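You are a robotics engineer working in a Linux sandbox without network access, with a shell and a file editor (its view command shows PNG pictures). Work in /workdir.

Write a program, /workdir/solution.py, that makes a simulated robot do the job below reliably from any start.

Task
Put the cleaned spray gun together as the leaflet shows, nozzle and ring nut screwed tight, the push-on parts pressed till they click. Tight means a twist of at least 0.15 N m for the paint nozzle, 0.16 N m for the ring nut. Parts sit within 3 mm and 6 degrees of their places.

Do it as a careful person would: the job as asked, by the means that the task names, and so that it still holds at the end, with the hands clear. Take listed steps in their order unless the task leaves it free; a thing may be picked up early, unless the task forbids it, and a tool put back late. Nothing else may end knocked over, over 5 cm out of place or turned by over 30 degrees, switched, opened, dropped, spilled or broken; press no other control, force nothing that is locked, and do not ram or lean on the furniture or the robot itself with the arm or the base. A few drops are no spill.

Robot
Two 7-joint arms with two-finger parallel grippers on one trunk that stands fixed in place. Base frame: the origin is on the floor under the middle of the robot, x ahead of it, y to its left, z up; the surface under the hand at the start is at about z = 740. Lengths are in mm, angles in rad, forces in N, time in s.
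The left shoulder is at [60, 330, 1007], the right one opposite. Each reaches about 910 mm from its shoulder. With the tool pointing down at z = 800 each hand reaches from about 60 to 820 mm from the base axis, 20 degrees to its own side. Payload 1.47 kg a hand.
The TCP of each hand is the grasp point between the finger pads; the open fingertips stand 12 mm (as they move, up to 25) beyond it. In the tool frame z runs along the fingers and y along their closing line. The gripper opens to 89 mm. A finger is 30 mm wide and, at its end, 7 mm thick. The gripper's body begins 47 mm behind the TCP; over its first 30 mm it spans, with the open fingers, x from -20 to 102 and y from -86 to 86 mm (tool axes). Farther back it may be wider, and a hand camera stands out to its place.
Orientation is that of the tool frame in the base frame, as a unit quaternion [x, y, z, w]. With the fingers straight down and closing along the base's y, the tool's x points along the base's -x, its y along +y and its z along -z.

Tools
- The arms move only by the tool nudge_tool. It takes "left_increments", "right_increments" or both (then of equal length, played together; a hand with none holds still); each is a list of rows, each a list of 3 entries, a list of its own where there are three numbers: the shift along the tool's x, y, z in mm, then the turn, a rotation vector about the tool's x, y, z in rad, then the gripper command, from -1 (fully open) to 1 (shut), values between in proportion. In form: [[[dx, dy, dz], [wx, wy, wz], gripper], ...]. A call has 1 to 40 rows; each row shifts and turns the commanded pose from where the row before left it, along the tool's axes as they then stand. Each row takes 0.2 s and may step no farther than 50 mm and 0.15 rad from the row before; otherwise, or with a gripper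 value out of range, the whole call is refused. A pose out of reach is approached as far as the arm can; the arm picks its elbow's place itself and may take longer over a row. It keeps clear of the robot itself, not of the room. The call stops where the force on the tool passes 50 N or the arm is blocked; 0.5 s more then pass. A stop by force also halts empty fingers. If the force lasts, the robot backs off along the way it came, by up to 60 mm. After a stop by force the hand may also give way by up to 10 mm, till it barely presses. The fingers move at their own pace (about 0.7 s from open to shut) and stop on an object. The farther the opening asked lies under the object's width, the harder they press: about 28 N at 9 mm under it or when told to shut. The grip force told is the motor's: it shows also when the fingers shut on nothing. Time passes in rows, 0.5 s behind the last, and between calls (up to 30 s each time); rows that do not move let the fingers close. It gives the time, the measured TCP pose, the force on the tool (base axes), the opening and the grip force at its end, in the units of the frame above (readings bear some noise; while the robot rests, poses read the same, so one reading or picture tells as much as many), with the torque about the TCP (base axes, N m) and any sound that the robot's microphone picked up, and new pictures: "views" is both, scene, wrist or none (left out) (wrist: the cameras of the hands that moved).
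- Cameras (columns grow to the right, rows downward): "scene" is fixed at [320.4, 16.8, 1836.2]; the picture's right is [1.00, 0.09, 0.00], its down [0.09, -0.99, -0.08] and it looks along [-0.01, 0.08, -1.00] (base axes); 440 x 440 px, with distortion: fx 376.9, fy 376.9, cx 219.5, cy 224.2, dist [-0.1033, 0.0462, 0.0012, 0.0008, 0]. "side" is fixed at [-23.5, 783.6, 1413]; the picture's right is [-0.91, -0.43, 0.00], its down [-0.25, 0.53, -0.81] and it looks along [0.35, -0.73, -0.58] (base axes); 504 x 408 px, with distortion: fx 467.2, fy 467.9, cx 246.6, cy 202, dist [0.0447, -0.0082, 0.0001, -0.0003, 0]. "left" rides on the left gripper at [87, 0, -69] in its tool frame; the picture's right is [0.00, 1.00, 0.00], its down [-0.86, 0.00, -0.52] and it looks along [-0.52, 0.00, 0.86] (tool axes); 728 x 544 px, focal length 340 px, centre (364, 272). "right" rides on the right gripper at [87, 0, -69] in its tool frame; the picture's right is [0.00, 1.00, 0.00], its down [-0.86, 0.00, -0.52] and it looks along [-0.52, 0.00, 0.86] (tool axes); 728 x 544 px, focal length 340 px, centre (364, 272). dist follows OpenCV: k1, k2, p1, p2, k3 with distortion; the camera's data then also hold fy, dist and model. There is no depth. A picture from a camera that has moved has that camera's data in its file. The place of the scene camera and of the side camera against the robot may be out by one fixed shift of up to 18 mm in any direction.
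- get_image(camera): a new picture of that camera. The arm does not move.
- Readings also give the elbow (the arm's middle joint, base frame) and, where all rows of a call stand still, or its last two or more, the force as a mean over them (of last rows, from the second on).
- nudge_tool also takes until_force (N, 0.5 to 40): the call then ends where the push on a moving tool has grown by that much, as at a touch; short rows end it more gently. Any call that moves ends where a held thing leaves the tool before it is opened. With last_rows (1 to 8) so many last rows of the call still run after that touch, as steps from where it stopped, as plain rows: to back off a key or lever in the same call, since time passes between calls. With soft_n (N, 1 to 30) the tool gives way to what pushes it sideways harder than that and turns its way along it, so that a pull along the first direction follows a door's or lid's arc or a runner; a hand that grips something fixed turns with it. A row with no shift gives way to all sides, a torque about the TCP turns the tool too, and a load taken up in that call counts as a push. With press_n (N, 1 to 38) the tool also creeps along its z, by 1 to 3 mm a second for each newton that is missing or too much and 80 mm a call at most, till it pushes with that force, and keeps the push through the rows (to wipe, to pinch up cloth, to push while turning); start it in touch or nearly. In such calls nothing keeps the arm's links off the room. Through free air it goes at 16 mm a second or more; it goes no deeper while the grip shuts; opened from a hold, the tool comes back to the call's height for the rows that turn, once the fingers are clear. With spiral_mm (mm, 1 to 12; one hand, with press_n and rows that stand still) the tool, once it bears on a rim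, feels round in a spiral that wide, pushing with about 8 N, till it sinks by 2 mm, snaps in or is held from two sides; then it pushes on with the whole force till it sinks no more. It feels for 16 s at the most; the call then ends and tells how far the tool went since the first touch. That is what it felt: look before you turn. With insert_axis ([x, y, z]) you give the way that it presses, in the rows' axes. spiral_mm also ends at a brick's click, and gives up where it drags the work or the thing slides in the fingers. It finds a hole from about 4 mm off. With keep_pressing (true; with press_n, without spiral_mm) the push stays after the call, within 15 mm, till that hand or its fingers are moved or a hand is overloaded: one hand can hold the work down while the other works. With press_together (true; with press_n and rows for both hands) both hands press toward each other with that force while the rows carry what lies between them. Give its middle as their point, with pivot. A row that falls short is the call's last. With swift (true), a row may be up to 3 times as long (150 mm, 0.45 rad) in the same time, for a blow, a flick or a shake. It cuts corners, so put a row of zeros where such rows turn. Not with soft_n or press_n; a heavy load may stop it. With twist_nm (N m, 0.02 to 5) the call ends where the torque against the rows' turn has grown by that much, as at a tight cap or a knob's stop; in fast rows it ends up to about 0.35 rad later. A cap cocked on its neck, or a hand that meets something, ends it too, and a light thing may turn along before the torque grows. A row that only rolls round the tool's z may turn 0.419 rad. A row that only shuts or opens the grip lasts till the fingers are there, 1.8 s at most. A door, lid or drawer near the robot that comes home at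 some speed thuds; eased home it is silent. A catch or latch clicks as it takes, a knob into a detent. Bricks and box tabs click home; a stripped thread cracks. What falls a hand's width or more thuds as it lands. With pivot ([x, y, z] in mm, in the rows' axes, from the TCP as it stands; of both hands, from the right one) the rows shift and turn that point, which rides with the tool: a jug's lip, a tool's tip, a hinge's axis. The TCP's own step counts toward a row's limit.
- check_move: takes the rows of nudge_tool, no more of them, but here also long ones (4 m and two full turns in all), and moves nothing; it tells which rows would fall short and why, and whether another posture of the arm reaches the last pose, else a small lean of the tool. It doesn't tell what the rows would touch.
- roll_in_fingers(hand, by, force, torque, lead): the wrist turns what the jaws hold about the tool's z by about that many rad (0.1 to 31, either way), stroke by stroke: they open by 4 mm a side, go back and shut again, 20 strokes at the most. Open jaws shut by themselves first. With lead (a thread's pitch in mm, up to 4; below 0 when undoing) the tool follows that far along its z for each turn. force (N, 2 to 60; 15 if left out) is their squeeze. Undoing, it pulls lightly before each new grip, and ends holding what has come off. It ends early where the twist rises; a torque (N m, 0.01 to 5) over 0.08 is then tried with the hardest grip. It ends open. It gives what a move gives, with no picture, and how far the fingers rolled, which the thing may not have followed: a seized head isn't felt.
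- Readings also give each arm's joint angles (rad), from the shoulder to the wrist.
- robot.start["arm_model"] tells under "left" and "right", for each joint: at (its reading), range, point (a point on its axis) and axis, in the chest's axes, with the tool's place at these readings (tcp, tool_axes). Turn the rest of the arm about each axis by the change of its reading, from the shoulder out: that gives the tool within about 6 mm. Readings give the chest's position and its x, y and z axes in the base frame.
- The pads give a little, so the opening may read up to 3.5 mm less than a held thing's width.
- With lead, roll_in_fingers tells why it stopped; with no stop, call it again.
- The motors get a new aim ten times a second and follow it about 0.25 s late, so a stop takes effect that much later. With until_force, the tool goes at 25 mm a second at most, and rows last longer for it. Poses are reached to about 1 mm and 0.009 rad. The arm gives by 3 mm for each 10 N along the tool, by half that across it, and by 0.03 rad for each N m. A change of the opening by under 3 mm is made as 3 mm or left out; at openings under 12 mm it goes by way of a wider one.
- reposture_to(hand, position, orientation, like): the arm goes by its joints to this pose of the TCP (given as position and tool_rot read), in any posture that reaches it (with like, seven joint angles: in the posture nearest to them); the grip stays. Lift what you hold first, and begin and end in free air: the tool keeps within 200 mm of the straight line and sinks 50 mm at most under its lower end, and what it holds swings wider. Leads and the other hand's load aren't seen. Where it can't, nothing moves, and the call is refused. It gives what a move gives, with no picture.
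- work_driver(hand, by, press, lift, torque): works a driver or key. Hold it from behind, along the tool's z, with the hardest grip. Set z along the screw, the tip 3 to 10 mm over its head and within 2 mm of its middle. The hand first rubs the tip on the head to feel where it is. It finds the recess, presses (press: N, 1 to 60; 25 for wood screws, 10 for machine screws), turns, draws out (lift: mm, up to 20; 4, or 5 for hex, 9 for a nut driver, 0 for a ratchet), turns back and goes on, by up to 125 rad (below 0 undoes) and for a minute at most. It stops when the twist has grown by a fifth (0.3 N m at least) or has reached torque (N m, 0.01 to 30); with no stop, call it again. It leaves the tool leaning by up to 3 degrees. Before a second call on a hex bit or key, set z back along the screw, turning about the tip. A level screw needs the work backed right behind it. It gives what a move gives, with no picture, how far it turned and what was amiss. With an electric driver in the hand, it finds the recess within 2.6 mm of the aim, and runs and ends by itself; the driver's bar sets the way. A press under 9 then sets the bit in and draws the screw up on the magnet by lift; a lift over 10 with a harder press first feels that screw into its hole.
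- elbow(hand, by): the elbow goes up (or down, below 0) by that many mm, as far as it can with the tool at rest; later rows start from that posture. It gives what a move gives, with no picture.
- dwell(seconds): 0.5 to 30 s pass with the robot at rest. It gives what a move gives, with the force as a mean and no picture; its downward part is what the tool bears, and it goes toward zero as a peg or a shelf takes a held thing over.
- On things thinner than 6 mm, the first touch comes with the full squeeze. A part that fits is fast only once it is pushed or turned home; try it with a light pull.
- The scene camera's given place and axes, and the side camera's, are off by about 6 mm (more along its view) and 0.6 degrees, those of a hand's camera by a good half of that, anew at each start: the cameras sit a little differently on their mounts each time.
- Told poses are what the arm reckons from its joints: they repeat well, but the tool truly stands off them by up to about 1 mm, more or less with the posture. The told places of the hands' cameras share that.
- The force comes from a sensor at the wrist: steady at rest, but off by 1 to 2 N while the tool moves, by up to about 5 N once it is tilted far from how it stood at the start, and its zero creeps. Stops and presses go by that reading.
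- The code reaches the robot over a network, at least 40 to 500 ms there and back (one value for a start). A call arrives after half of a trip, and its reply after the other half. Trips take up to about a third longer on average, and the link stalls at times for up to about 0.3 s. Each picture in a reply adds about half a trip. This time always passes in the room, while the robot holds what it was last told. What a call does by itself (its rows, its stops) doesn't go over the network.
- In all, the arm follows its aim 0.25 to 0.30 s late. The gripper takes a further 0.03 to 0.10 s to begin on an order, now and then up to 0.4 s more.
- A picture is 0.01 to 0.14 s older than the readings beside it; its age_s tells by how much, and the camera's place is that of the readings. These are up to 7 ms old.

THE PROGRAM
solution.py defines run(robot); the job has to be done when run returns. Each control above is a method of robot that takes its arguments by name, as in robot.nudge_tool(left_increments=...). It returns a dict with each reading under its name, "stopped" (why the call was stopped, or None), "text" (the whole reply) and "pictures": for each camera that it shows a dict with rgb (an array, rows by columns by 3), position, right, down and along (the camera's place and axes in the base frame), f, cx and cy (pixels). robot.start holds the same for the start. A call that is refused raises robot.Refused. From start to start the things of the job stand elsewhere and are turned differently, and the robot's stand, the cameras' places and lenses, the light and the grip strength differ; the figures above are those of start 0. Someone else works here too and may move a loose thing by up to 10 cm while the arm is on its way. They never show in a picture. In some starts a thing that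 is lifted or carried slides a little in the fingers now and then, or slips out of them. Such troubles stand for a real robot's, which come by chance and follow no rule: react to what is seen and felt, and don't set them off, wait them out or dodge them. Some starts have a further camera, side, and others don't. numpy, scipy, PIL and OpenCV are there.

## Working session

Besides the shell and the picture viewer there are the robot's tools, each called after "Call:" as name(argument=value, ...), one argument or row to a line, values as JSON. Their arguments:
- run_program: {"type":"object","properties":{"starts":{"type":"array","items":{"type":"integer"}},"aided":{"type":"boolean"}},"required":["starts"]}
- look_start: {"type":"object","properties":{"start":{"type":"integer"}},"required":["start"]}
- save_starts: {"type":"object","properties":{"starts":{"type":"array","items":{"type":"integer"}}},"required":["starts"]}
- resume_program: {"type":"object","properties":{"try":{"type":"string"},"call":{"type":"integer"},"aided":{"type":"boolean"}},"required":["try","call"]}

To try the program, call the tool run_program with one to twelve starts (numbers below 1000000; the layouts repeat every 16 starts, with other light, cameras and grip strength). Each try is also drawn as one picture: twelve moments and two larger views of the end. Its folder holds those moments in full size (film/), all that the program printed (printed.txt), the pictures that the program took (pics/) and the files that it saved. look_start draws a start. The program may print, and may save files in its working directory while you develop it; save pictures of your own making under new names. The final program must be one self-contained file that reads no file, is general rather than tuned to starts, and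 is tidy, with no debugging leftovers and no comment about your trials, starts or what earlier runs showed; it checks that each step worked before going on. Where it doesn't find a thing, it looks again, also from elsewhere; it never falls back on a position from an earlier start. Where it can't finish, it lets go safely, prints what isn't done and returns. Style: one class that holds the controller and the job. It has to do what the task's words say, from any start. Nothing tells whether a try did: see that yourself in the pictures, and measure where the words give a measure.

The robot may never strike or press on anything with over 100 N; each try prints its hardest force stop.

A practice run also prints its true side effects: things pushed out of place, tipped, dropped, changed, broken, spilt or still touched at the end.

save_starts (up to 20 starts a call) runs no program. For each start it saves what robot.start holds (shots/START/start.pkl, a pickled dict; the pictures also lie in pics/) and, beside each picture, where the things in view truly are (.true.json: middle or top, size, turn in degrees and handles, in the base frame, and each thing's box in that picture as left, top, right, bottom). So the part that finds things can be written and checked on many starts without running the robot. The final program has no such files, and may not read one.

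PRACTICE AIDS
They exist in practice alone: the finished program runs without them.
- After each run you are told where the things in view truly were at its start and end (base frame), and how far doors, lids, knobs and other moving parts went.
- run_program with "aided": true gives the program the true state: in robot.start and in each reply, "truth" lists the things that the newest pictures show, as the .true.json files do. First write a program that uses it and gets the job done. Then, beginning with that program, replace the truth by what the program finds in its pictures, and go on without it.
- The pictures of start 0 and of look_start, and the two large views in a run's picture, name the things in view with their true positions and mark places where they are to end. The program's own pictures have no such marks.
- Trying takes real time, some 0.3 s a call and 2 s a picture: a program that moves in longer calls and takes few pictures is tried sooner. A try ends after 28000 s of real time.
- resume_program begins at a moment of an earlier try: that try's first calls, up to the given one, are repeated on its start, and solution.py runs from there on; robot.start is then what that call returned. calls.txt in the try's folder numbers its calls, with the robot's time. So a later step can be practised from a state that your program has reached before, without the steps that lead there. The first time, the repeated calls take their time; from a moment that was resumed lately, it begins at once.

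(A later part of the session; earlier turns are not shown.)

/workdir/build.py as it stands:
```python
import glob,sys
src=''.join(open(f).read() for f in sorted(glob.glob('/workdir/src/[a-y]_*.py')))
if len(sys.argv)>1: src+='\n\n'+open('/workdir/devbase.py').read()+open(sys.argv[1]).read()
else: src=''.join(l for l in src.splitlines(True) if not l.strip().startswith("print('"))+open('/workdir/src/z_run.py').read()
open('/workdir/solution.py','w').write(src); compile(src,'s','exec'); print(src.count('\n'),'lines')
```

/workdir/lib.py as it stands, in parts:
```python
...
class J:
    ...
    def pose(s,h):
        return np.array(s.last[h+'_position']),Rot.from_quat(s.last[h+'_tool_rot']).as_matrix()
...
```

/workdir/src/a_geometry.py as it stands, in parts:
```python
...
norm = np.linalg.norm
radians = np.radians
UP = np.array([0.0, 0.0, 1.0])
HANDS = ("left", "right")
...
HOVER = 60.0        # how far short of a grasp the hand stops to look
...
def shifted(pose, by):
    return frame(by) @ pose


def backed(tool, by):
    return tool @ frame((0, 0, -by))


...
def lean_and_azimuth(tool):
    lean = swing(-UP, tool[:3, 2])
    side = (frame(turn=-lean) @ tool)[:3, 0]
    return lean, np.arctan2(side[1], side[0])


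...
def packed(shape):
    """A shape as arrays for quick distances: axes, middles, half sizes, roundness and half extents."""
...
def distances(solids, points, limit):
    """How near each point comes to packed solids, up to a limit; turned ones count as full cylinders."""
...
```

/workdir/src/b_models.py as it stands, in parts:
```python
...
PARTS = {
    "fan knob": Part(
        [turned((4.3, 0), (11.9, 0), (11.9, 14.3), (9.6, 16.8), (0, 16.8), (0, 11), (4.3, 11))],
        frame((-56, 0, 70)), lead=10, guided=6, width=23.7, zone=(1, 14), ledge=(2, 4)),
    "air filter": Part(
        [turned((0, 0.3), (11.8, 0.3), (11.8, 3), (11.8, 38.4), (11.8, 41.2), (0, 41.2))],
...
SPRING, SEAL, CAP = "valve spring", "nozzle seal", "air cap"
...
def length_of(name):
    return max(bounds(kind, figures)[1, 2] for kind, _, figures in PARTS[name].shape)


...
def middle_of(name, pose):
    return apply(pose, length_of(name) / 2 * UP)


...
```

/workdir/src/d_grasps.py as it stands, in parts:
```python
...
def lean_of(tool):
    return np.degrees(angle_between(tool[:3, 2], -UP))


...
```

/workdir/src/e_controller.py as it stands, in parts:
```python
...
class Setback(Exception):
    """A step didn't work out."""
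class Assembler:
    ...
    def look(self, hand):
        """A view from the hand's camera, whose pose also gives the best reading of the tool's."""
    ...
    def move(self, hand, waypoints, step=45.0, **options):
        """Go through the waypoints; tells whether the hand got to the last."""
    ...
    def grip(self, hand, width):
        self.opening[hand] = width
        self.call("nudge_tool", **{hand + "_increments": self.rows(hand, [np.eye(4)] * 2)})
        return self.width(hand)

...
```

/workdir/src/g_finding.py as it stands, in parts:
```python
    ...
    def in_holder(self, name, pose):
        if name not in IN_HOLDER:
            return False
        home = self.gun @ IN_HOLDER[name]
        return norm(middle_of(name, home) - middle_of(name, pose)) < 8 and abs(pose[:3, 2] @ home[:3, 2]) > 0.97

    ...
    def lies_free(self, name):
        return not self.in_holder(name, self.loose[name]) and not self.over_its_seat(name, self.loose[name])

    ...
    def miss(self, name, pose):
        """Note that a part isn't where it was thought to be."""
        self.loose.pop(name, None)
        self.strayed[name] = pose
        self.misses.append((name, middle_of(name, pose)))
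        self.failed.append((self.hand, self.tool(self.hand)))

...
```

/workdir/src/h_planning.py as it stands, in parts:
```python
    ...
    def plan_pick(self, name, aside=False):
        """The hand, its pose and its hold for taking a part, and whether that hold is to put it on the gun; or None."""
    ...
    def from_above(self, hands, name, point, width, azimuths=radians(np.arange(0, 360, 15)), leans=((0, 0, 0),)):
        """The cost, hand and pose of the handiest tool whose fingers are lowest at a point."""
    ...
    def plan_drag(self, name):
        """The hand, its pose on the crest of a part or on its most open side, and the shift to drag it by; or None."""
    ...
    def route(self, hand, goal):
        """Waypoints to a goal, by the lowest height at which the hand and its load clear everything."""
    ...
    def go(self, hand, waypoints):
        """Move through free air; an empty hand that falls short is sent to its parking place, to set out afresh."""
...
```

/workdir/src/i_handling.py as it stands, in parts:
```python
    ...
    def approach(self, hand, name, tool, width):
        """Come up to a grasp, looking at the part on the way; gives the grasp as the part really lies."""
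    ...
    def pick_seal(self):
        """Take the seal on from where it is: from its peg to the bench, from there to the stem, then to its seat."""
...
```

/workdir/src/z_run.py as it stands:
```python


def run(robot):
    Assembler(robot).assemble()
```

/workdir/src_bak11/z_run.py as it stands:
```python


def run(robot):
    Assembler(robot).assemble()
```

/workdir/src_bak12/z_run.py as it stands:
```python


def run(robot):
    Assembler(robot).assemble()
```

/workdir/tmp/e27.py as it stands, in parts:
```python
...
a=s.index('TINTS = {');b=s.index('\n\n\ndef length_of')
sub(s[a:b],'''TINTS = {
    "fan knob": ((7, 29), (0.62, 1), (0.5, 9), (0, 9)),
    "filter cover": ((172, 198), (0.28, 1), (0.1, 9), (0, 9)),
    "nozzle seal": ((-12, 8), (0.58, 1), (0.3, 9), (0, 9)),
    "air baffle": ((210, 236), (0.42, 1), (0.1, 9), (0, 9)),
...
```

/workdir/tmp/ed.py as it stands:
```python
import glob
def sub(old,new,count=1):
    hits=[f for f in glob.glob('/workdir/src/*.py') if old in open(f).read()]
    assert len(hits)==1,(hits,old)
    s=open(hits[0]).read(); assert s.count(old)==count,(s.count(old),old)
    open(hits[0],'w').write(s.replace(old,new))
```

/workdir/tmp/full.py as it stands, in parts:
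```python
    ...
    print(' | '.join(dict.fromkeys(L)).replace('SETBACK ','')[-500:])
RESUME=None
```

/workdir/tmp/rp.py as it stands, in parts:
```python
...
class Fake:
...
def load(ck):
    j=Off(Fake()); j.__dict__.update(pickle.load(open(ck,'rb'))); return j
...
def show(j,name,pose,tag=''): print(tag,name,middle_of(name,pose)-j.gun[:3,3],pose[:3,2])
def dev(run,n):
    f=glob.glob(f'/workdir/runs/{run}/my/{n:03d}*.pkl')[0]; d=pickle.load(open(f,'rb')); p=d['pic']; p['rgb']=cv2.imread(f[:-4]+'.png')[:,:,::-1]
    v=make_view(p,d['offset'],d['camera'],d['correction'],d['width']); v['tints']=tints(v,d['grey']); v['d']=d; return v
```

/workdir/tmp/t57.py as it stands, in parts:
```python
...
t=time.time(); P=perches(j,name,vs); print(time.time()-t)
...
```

```bash
cd /workdir && cat > tmp/e40.py <<'EOF'
from ed import sub
sub('''        middle = middle_of(SEAL, pose)
        floor = middle - distances(packed(self.floor()), middle[None], 30)[0] * UP
        cost, hand, tool = self.from_above(HANDS, SEAL, floor, 41)
        if cost < 50 and abs(pose[2, 2]) > 0.98 and middle[2] - floor[2] > 1 and not self.in_holder(SEAL, pose):
            self.thread_seal(hand, tool)
        elif cost < 50 or self.in_holder(SEAL, pose) or not self.neighbours(SEAL) or not self.make_way(SEAL):
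            self.free_seal(pose)

    def free_seal(self, pose):
        """Move the seal to a level place near by, in a grip too light to squash it."""
        middle, axis = middle_of(SEAL, pose), pose[:3, 2] * np.sign(pose[2, 2])
        slope = axis if axis[2] < 0.98 else self.gun[:3, 0]
        _, hand, tool = self.from_above(HANDS, SEAL, middle - 3.5 * UP, 39, np.arctan2(slope[1], slope[0]) + (0, np.pi))
        self.approach(hand, SEAL, tool, 39)
''','''        middle, axis = middle_of(SEAL, pose), pose[:3, 2] * np.copysign(1, pose[2, 2])
        floor = middle - distances(packed(self.floor()), middle[None], 30)[0] * UP
        if axis[2] > 0.98 and middle[2] - floor[2] > 1 and self.lies_free(SEAL):
            cost, hand, tool = self.from_above(HANDS, SEAL, floor, 41)
            if cost < 50:
                return self.thread_seal(hand, tool)
        slope = axis if axis[2] < 0.98 else self.gun[:3, 0]
        for turns in ((0, 180), range(0, 360, 15)):
            azimuths = np.arctan2(slope[1], slope[0]) + radians(turns)
            cost, hand, tool = self.from_above(HANDS, SEAL, middle - 3.5 * UP, 39, azimuths)
            if cost < 50:
                return self.free_seal(hand, tool)
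        self.make_way(SEAL)

    def free_seal(self, hand, tool):
        """Move the seal to a level place near by, in a grip too light to squash it."""
        middle = middle_of(SEAL, self.loose[SEAL])
        self.approach(hand, SEAL, tool, 39)
''')
sub('''        if plan:
            self.take(name, *plan)
        elif not self.make_way(name):
            self.miss(name, self.loose[name])
            raise Setback("there is no way to take it")

    def make_way(self, name):
        """Set aside what hems a part in, or drag the one or the other into the open; tells whether either was tried."""
        neighbours = self.neighbours(name)
        for other in neighbours:
            plan = self.plan_pick(other, aside=True)
            if plan:
                self.take(other, *plan)
                return True
        for part in [name] * self.lies_free(name) + neighbours:
            plan = self.plan_drag(part)
            if plan:
                self.drag_out(part, *plan)
                return True
        return False
''','''        if plan:
            self.take(name, *plan)
        else:
            self.make_way(name)

    def make_way(self, name):
        """Set aside what hems a part in, or drag the one or the other into the open."""
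        neighbours = self.neighbours(name)
        for other in neighbours:
            plan = self.plan_pick(other, aside=True)
            if plan:
                return self.take(other, *plan)
        for part in [name] * self.lies_free(name) + neighbours:
            plan = self.plan_drag(part)
            if plan:
                return self.drag_out(part, *plan)
        self.miss(name, self.loose[name])
        raise Setback("there is no way to take it")
''')
sub('''            self.go(hand, self.route(hand, backed(tool, back)) if back == HOVER else [backed(tool, back)])
''','''            if back == HOVER:
                self.go(hand, self.route(hand, backed(tool, back)))
            else:
                self.go(hand, [backed(tool, back)], until_force=8)
''')
sub('''    def go(self, hand, waypoints):
        """Move through free air; an empty hand that falls short is sent to its parking place, to set out afresh."""
        if not self.move(hand, waypoints, 40):
''','''    def go(self, hand, waypoints, **options):
        """Move through free air; an empty hand that falls short is sent to its parking place, to set out afresh."""
        if not self.move(hand, waypoints, 40, **options):
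''')
sub('''        if not self.move(hand, [tool], 4, until_force=3) and norm((self.tool(hand) - tool)[:3, 3]) > 1.5:
            self.miss(name, self.loose[name])
            raise Setback("the fingers met something")
''','''        if not self.move(hand, [tool], 4, until_force=3):
            if norm((self.tool(hand) - tool)[:3, 3]) > 2.5:
                self.miss(name, self.loose[name])
                raise Setback("the fingers met something")
            self.move(hand, [shifted(self.aim[hand], 0.5 * UP)])
''')
sub('''        part = PARTS[name]
        for width in (part.width - 4.5,) if name == SEAL else (part.width - 3, 0):
            self.grip(hand, width)
        view = self.look(hand)
''','''        part, by_ends = PARTS[name], abs(held[1, 2]) > 0.7
        across = length_of(name) if by_ends else part.width
        for _ in range(2):
            if self.grip(hand, part.width - (4.5 if name == SEAL else 3)) < across + 6:
                break
            self.grip(hand, across + 10)    # the fingers have caught what the part lies in
            self.move(hand, [shifted(self.aim[hand], 1.5 * UP)])
        if name != SEAL:
            self.grip(hand, 0)
        view = self.look(hand)
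''')
sub('''        squared = axis * ((0, 1, 0) if abs(held[1, 2]) > 0.7 else (1, name == SEAL, 1))
''','''        squared = axis * ((0, 1, 0) if by_ends else (1, name == SEAL, 1))
''')
EOF
cd tmp && python3 e40.py && cd .. && grep -n "CHECKPOINT" runs/084_start132/log.txt; cat tmp/res.py | tail -30; cat callof; cat > tmp/t4.py <<'EOF'
exec(open('/workdir/tmp/rp.py').read())
# what would pick_seal choose: in the holder for the saved starts, and beside the flow cup
class T(Off):
    def thread_seal(s,h,t): print('thread',h)
    def free_seal(s,h,t): print('free',h,np.degrees(lean_and_azimuth(t)[1]).round())
    def take(s,n,*a): print('take',n)
    def drag_out(s,n,h,t,by): print('drag',n,h,lean_of(t).round(),by)
for ck in sorted(glob.glob('/workdir/runs/08[13]_start*/my/ck_seal.ck')):
    j=T(Fake()); j.__dict__.update(pickle.load(open(ck,'rb'))); print(ck.split('/')[3],end=' '); j.pick_seal()
j=T(Fake()); j.__dict__.update(pickle.load(open('/workdir/runs/084_start132/my/ck_seal.ck','rb')))
j.loose=dev('084_start132',265)['d']['loose']; show(j,SEAL,j.loose[SEAL]); j.pick_seal()
EOF
python3 tmp/t4.py
```

```text
116:CHECKPOINT knob 68 144.7
242:CHECKPOINT filter 142 241.4
362:CHECKPOINT cover 199 318.2
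590:CHECKPOINT spring 339 513.4
1099:CHECKPOINT stem 588 950.2
1336:CHECKPOINT seal 709 1181.5
1819:CHECKPOINT gasket 1120 1893.0
2275:CHECKPOINT tube 1461 2391.6
2499:CHECKPOINT strainer 1598 2605.2
exec(open('/workdir/tmp/full.py').read().split('def run(')[0])
def run(robot):
    j=Full(robot)
    try:
        j.restore(RESUME[0]); j.reading=dict(robot.start); j.done=list(j.fitted); j.parked=set(); j.sought=set(); j.hold=None
        for h in HANDS: j.bias[h]=np.zeros(3); j.aim[h]=j.tool(h); j.opening[h]=j.width(h); j.look(h)
        j.hand=min(HANDS,key=lambda h:j.aim[h][2,3])
        name=[n for n in PARTS if n not in j.done][0]; j.loose.pop(name,None); j.strayed[name]=shifted(j.gun@PARTS[name].seat,(20,0,0))
        j.move(j.hand,[raised(j.aim[j.hand],1000)])
        for name in PARTS:
            if name not in j.done and name.split()[1] not in RESUME[1:]: j.mount(name); j.done.append(name)
            elif name not in j.done: break
        j.stand_clear()
    except Exception: traceback.print_exc(file=sys.stdout)
    print('END t=%.0f real=%.0f'%(j.reading['time'],time.time()-j.t0))
    sys.stdout=j.out
    L=[l.strip()[:90] for l in open('log.txt') if l.startswith(('SETBACK','Stopped','The spray','END','Traceback'))]
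    print(' | '.join(dict.fromkeys(L)).replace('SETBACK ','')[-500:])
RESUME=['/workdir/runs/076_start105/my/ck_stem.ck','seal']
#!/usr/bin/env python3
import sys,glob
d='/workdir/runs/'+sys.argv[1]; ns=sorted({int(f.split('/')[-1].split('_')[0]) for f in glob.glob(d+'/pics/*.png')})[1:]
c=[l.split()[0] for l in open(d+'/calls.txt') if 'get_image' in l]; print(len(ns),len(c),c[ns.index(int(sys.argv[2]))])
081_start106 free left 0.0
081_start107 free left 0.0
081_start108 free left 0.0
081_start109 free left 0.0
081_start110 free left 0.0
081_start111 free left 0.0
081_start112 free right 0.0
081_start113 free left -0.0
083_start120 free left -75.0
083_start121 free left 0.0
083_start123 free left 0.0
083_start124 free left 0.0
083_start125 free left 0.0
083_start126 free left -0.0
083_start127 free left -0.0
083_start128 free right 0.0
083_start129 free left 0.0
083_start130 free left 0.0
083_start131 free left 0.0
 nozzle seal [ 23.54 441.17  15.93] [-0.8   0.6  -0.01]
drag nozzle seal left 0.0 [ -0. -45.   0.]
```

```bash
cd /workdir && sed -n '1596,1599p' runs/084_start132/calls.txt; grep get_image runs/084_start132/calls.txt | sed -n '251p;264p'; sed -e "s#^RESUME=None#RESUME=['/workdir/runs/084_start132/my/ck_strainer.ck']#" tmp/full.py > tmp/full_r.py; sed -i "s#j.done=list(j.fitted)#j.done=[n for n in PARTS if n!=STRAINER]#" tmp/full_r.py; python3 build.py tmp/full_r.py
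```

```text
1596 2603.2 s get_image
1597 2603.7 s get_image
1598 2605.2 s dwell
1599 2607.5 s nudge_tool
756 1233.5 s get_image
787 1278.4 s get_image
2345 lines
```

Call:
resume_program(
  try="084_start132",
  call=1598,
  aided=true,
)

```text
start 132: the program ran to its end; ended at 2669 s after 48 calls; force stops 2, the hardest at 50 N; side effects: none; picture: runs/085_start132/film.png
truly, at the start (base frame, mm): valve spring middle [595.0, 60.0, 758.0], turned -148.0 degrees; valve stem middle [485.0, 501.0, 766.0], turned -6.0 degrees; nozzle seal middle [375.0, 390.0, 757.0], turned -90.0 degrees; air baffle middle [595.0, 197.0, 746.0], turned 97.0 degrees; air cap middle [483.0, 345.0, 767.0], turned -69.0 degrees; air filter middle [552.0, 264.0, 767.0], turned -45.0 degrees; paint nozzle middle [628.0, 466.0, 754.0], turned 59.0 degrees; ring nut middle [412.0, 140.0, 754.0], turned -171.0 degrees; filter cover middle [611.0, 398.0, 756.0], turned -106.0 degrees; fan knob middle [344.0, 317.0, 754.0], turned 26.0 degrees; cup gasket middle [573.0, -167.0, 775.0], turned -180.0 degrees; suction tube middle [464.0, -160.0, 763.0], turned 0.0 degrees; tube strainer middle [381.0, -164.0, 764.0], turned 180.0 degrees
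truly, at the end (base frame, mm): valve spring middle [525.0, 111.0, 863.0], turned 79.0 degrees; valve stem middle [526.0, 110.0, 882.0], turned -163.0 degrees; nozzle seal middle [550.0, 551.0, 755.0], turned -128.0 degrees; air baffle middle [595.0, 197.0, 746.0], turned 97.0 degrees; air cap middle [483.0, 345.0, 767.0], turned -69.0 degrees; air filter middle [526.0, 170.0, 811.0], turned -95.0 degrees; paint nozzle middle [628.0, 466.0, 754.0], turned 59.0 degrees; ring nut middle [408.0, 26.0, 754.0], turned 39.0 degrees; filter cover middle [525.0, 170.0, 827.0], turned 100.0 degrees; fan knob middle [469.0, 110.0, 819.0], turned 89.0 degrees; cup gasket middle [525.0, 36.0, 840.0], turned -180.0 degrees; suction tube middle [525.0, -12.0, 840.0], turned 0.0 degrees; tube strainer middle [525.0, -64.0, 840.0], turned 179.0 degrees; bubble level middle [380.0, 610.0, 759.0], turned -90.0 degrees; paint sieve middle [460.0, 610.0, 762.0], turned -90.0 degrees; flow cup middle [560.0, 611.0, 781.0], turned -85.0 degrees
END t=2669 real=32
```

```bash
cd /workdir && grep -v "watch\|^look\|^move.*True" runs/085_start132/log.txt | cut -c1-130 | head -24; sed -i 's/j.strayed\[name\]=shifted(j.gun@PARTS\[name\].seat,(20,0,0))/j.strayed[name]=shifted(j.gun@PARTS[name].seat,(20,200,0))/' tmp/res.py; ./rs 084_start132 seal nozzle
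```

```text
===== tube strainer t=2605 real=0
CHECKPOINT strainer 1599 2606.3
  plan tube strainer right direct True lean 30 az 91 held [-2.17  0.   28.73] [-0.87 -0.   -0.5 ] 1.7s
grip right 31 31.6 0.0 [ 0.6 -0.7  1.7]
   >> nudge_tool stopped in row 7 (right hand): the force on the tool changed by as much as was asked; the commanded pose now lies
move right False [ 382.09 -161.29  790.39] [0.63 0.15 0.52] [ 0.1 -0.1  1.5] {'until_force': 3} stopped in row 7 (right hand): the
  CMP located tube strainer err [1.1  1.12 0.42] tilt est 90.0 true 90.0
grip right 18 20.8 16.3 [ 1.1 -0.7  1.7]
grip right 0 20.8 27.2 [-0.4 -1.   2. ]
  CMP gripped w=20.8 s0=0.25 tube strainer err [ 0.91  0.91 -0.72] tilt est 90.0 true 90.0
   track stayed 0.32 score 0.34
  CMP held w=20.8 s0=0.25 tube strainer err [ 0.93  0.63 -0.12] tilt est 90.0 true 90.0
   track stayed 0.24 score 0.27
  CMP held w=20.8 s0=0.25 tube strainer err [ 0.92 -0.   -0.25] tilt est 89.9 true 90.0
   track stayed 0.31 score 0.35
  CMP held w=20.8 s0=0.25 tube strainer err [ 1.37  0.   -0.62] tilt est 89.9 true 90.0
   >> nudge_tool stopped in row 19 (right hand): the force on the tool changed by as much as was asked; the commanded pose now lie
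move right False [527.   -57.88 868.06] [ 0.68 -5.29 -0.78] [-0.4 -1.4  1.1] {'until_force': 7} stopped in row 19 (right hand): th
   track stayed 0.15 score 0.18
  CMP held w=20.8 s0=0.25 tube strainer err [ 1.46  0.28 -0.15] tilt est 89.5 true 89.0
   inserted to 3.0 of 6 [-0.4 -1.4  1.1]
   >> nudge_tool heard: snap
   pushed 1.7 [ -3.2 -15.8   1.9] True
grip right 30 30.0 0.0 [ 0.8 -0.5  1.6]
2320 lines
```

Call:
resume_program(
  try="084_start132",
  call=756,
  aided=true,
)

```text
start 132: the program ran to its end; ended at 1445 s after 141 calls; force stops 0; side effects: none; picture: runs/086_start132/film.png
truly, at the start (base frame, mm): valve spring middle [595.0, 60.0, 758.0], turned -148.0 degrees; valve stem middle [485.0, 501.0, 766.0], turned -6.0 degrees; nozzle seal middle [375.0, 390.0, 757.0], turned -90.0 degrees; air baffle middle [595.0, 197.0, 746.0], turned 97.0 degrees; air cap middle [483.0, 345.0, 767.0], turned -69.0 degrees; air filter middle [552.0, 264.0, 767.0], turned -45.0 degrees; paint nozzle middle [628.0, 466.0, 754.0], turned 59.0 degrees; ring nut middle [412.0, 140.0, 754.0], turned -171.0 degrees; filter cover middle [611.0, 398.0, 756.0], turned -106.0 degrees; fan knob middle [344.0, 317.0, 754.0], turned 26.0 degrees; cup gasket middle [573.0, -167.0, 775.0], turned -180.0 degrees; suction tube middle [464.0, -160.0, 763.0], turned 0.0 degrees; tube strainer middle [381.0, -164.0, 764.0], turned 180.0 degrees
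truly, at the end (base frame, mm): valve spring middle [525.0, 111.0, 863.0], turned 79.0 degrees; valve stem middle [525.0, 110.0, 882.0], turned -158.0 degrees; nozzle seal middle [524.0, 111.0, 867.0], turned -51.0 degrees; air baffle middle [595.0, 197.0, 746.0], turned 97.0 degrees; air cap middle [483.0, 345.0, 767.0], turned -69.0 degrees; air filter middle [526.0, 170.0, 811.0], turned -95.0 degrees; paint nozzle middle [628.0, 466.0, 754.0], turned 59.0 degrees; ring nut middle [408.0, 26.0, 754.0], turned 39.0 degrees; filter cover middle [525.0, 170.0, 827.0], turned 100.0 degrees; fan knob middle [469.0, 110.0, 819.0], turned 89.0 degrees; cup gasket middle [573.0, -167.0, 775.0], turned -180.0 degrees; suction tube middle [464.0, -160.0, 763.0], turned 0.0 degrees; tube strainer middle [381.0, -164.0, 764.0], turned 180.0 degrees; paint sieve middle [460.0, 610.0, 762.0], turned -90.0 degrees; flow cup middle [560.0, 610.0, 781.0], turned -90.0 degrees
nozzle seal something has been moved | END t=1445 real=107
```

```bash
cd /workdir && cp -r src src_bak13 && python3 build.py && awk 'length>120{print FILENAME": "FNR": "length}' solution.py; python3 -m pyflakes solution.py 2>&1 | head; grep -n "print(\|open(\|truth" solution.py; python3 - <<'EOF'
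import ast,re,collections
s=open('/workdir/solution.py').read(); t=ast.parse(s)
names=[n.name for n in ast.walk(t) if isinstance(n,(ast.FunctionDef,ast.ClassDef))]
for n in t.body:
    if isinstance(n,ast.Assign):
        names+=[x.id for tg in n.targets for x in ast.walk(tg) if isinstance(x,ast.Name)]
    if isinstance(n,(ast.Import,ast.ImportFrom)): names+=[(a.asname or a.name) for a in n.names]
for n in names:
    if len(re.findall(r'\b'+n+r'\b',s))<2: print('unused',n)
# locals that are set and never read
for f in ast.walk(t):
    if isinstance(f,ast.FunctionDef):
        st={x.id for x in ast.walk(f) if isinstance(x,ast.Name) and isinstance(x.ctx,ast.Store)}|{a.arg for a in f.args.args}
        ld={x.id for x in ast.walk(f) if isinstance(x,ast.Name) and isinstance(x.ctx,ast.Load)}
        if st-ld-{'_','self'}: print(f.name,st-ld-{'_','self'})
EOF
sed -n 1,60p solution.py; sed -n '/^GUN = /,/^PARTS = /p' solution.py
```

```text
2247 lines
python3.13: No module named pyflakes
2240:            print("The spray gun is put together.")
2242:            print(f"Stopped ({error}). Not done: {', '.join(name for name in PARTS if name not in self.done)}.")
unused __init__
"""Puts the spray gun together in the order of its leaflet.

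The hand cameras find the gun and the parts by fitting their outlines to the pictures. Each part is taken in a
hold from which it can be put on, is watched on its way, is led in by touch, is pressed till it clicks or screwed
till it is tight, and is then checked in its seat. A part that has been moved or has fallen is looked for anew.
Lengths are in mm; poses are 4 x 4 matrices in the base frame unless another frame is named.
"""
import heapq
from contextlib import suppress
from functools import lru_cache
from itertools import combinations, islice, product
from typing import NamedTuple

import cv2
import numpy as np
from scipy.ndimage import gaussian_filter, maximum_filter
from scipy.optimize import least_squares
from scipy.spatial.transform import Rotation

inv = np.linalg.inv
norm = np.linalg.norm
radians = np.radians
UP = np.array([0.0, 0.0, 1.0])
HANDS = ("left", "right")
OPEN = 88.8
HOVER = 60.0        # how far short of a grasp the hand stops to look
RETREAT = 45.0      # how far it draws back from a part
HIGH = 970.0        # a height of the TCP at which it clears the gun
LOOKING = 0.54      # the lean at which its camera looks straight down
STEPS = 30          # the most steps that one part is given


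# ---------------------------------------------------------------- poses

def frame(position=(0, 0, 0), turn=(0, 0, 0)):
    """A 4 x 4 pose from a position and a rotation vector."""
    pose = np.eye(4)
    pose[:3, :3] = Rotation.from_rotvec(np.array(turn, float)).as_matrix()
    pose[:3, 3] = position
    return pose


def apply(pose, points):
    return np.asarray(points, float) @ pose[:3, :3].T + pose[:3, 3]


def turn_of(pose):
    return Rotation.from_matrix(pose[:3, :3]).as_rotvec()


def shifted(pose, by):
    return frame(by) @ pose


def backed(tool, by):
    return tool @ frame((0, 0, -by))


def raised(pose, height):
    return shifted(pose, max(height - pose[2, 3], 0) * UP)
GUN = [
    turned((0, 24), (20.6, 24), (20.6, 125), (11, 125), (11, 134.4), (10.4, 135), (7.6, 135), (7.6, 106), (0, 106)),
    turned((0, 47), (17, 47), (17, 75), (14.6, 75), (14.6, 84.2), (13.1, 84.2), (13.1, 48), (0, 48),
           at=frame((0, 60, 0))),
    turned((0, 52.5), (11.9, 52.5), (11.9, 69.8), (4, 69.8), (4, 78.8), (3.1, 79.7), (0, 79.7), at=frame((-56, 0, 0))),
    turned((0, 18), (11, 18), (11, 61.8), (29, 61.8), (32, 65), (32, 71.9), (19.9, 71.9), (19.9, 84), (6.5, 84),
           (5.3, 82.8), (5.3, 70), (0, 70), at=CUP_AXIS),
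] + [rod(3.4, 15, 15.5, frame((x, y, 0))) for x in (-33, 33) for y in (-138, 88)]
HANDLE = frame((0, 0, 49.5), (0.16, 0, 0))
GUN_REST = [block((-45, -150, 0), (45, 100, 15)), block((-50, -8, 50), (-19, 8, 68)),
            block((-10, 19, 36), (10, 46, 51)), block((-13.5, -131, -14), (13.5, -19, 14), HANDLE),
            block((-8, -96, 0), (8, -19, 5), frame((0, 0, 70), (0.17, 0, 0))),
            rod(8, 131, 151, HANDLE @ frame(turn=(np.pi / 2, 0, 0))), rod(24, 15, 24),
            rod(17, 30, 47, frame((0, 60, 0)))]
MATS = [block((-185, 115, 0), (120, 320, 6)), block((-180, -335, 0), (95, -205, 6))]
HOLDERS = [block((-165, 190, 0), (-135, 220, 33)), rod(4, 0, 24, frame((-150, 140, 0))),
           rod(13.5, 0, 15, frame((-150, 280, 0))), block((13, -286.3, 0), (83, -268.3, 26))] + [
    block((x + left, y - half, 0), (x + right, y + half, top - sunk))
    for x, places, inner, half, top in ((-60, (-235, -305), 5.8, 4, 23), (-144, (-263, -280), 11.4, 2, 24.5))
    for y in places for left, right, sunk in ((-inner - 4, -inner, 0), (-inner, inner, inner), (inner, inner + 4, 0))]
SCREWS = [rod(6, 0, 7, frame((x, y, 0))) for xs, ys in (((-177, 112), (123, 312)), ((-172, 87), (-327, -213)))
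          for x in xs for y in ys]
NEIGHBOURS = [block((-180, 455, 0), (85, 545, 8)), block((-3, 462, 0), (73, 538, 75)),
              block((-96, 469, 0), (-34, 531, 37)), block((-164, 481, 0), (-126, 519, 31)),
              block((-190, 595, 0), (90, 900, 20)), block((-190, 685, 0), (90, 900, 200)),
              block((0, 490, 0), (100, 950, 330), frame((140, 0, 0), (0, radians(30), 0))),
              block((200, 490, 0), (350, 950, 100))]
TABLE = [block((-230, -400, -50), (450, 950, 0))]
LEAFLET = [block((0, -210, 0), (3, 210, 302), frame((0, 0, 2), (0, radians(30), 0)))]
LEAFLET_ROOM = [block((-4, -215, 0), (60, 215, 306), frame(turn=(0, radians(30), 0))),
                block((-5, -215, 0), (198, 215, 3))]


class Part(NamedTuple):
    """A part stands on z = 0 of its own frame, with the end that goes on first at the bottom."""
    shape: list
    seat: np.ndarray    # its pose in the gun frame
    lead: float         # how far over the seat it is clear of the gun,
    guided: float       # and how far over it it may be let go
    width: float        # the diameter that is gripped,
    zone: tuple         # and the heights between which it has it
    ledge: tuple        # the height that the fingers must stay over, and how far to each side of the axis
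    short: float = 0.0  # how far over the seat the fingers meet the gun


PARTS = {
```

```bash
cd /workdir && cp solution.py tmp/final_087.py
```

```text
(no output)
```

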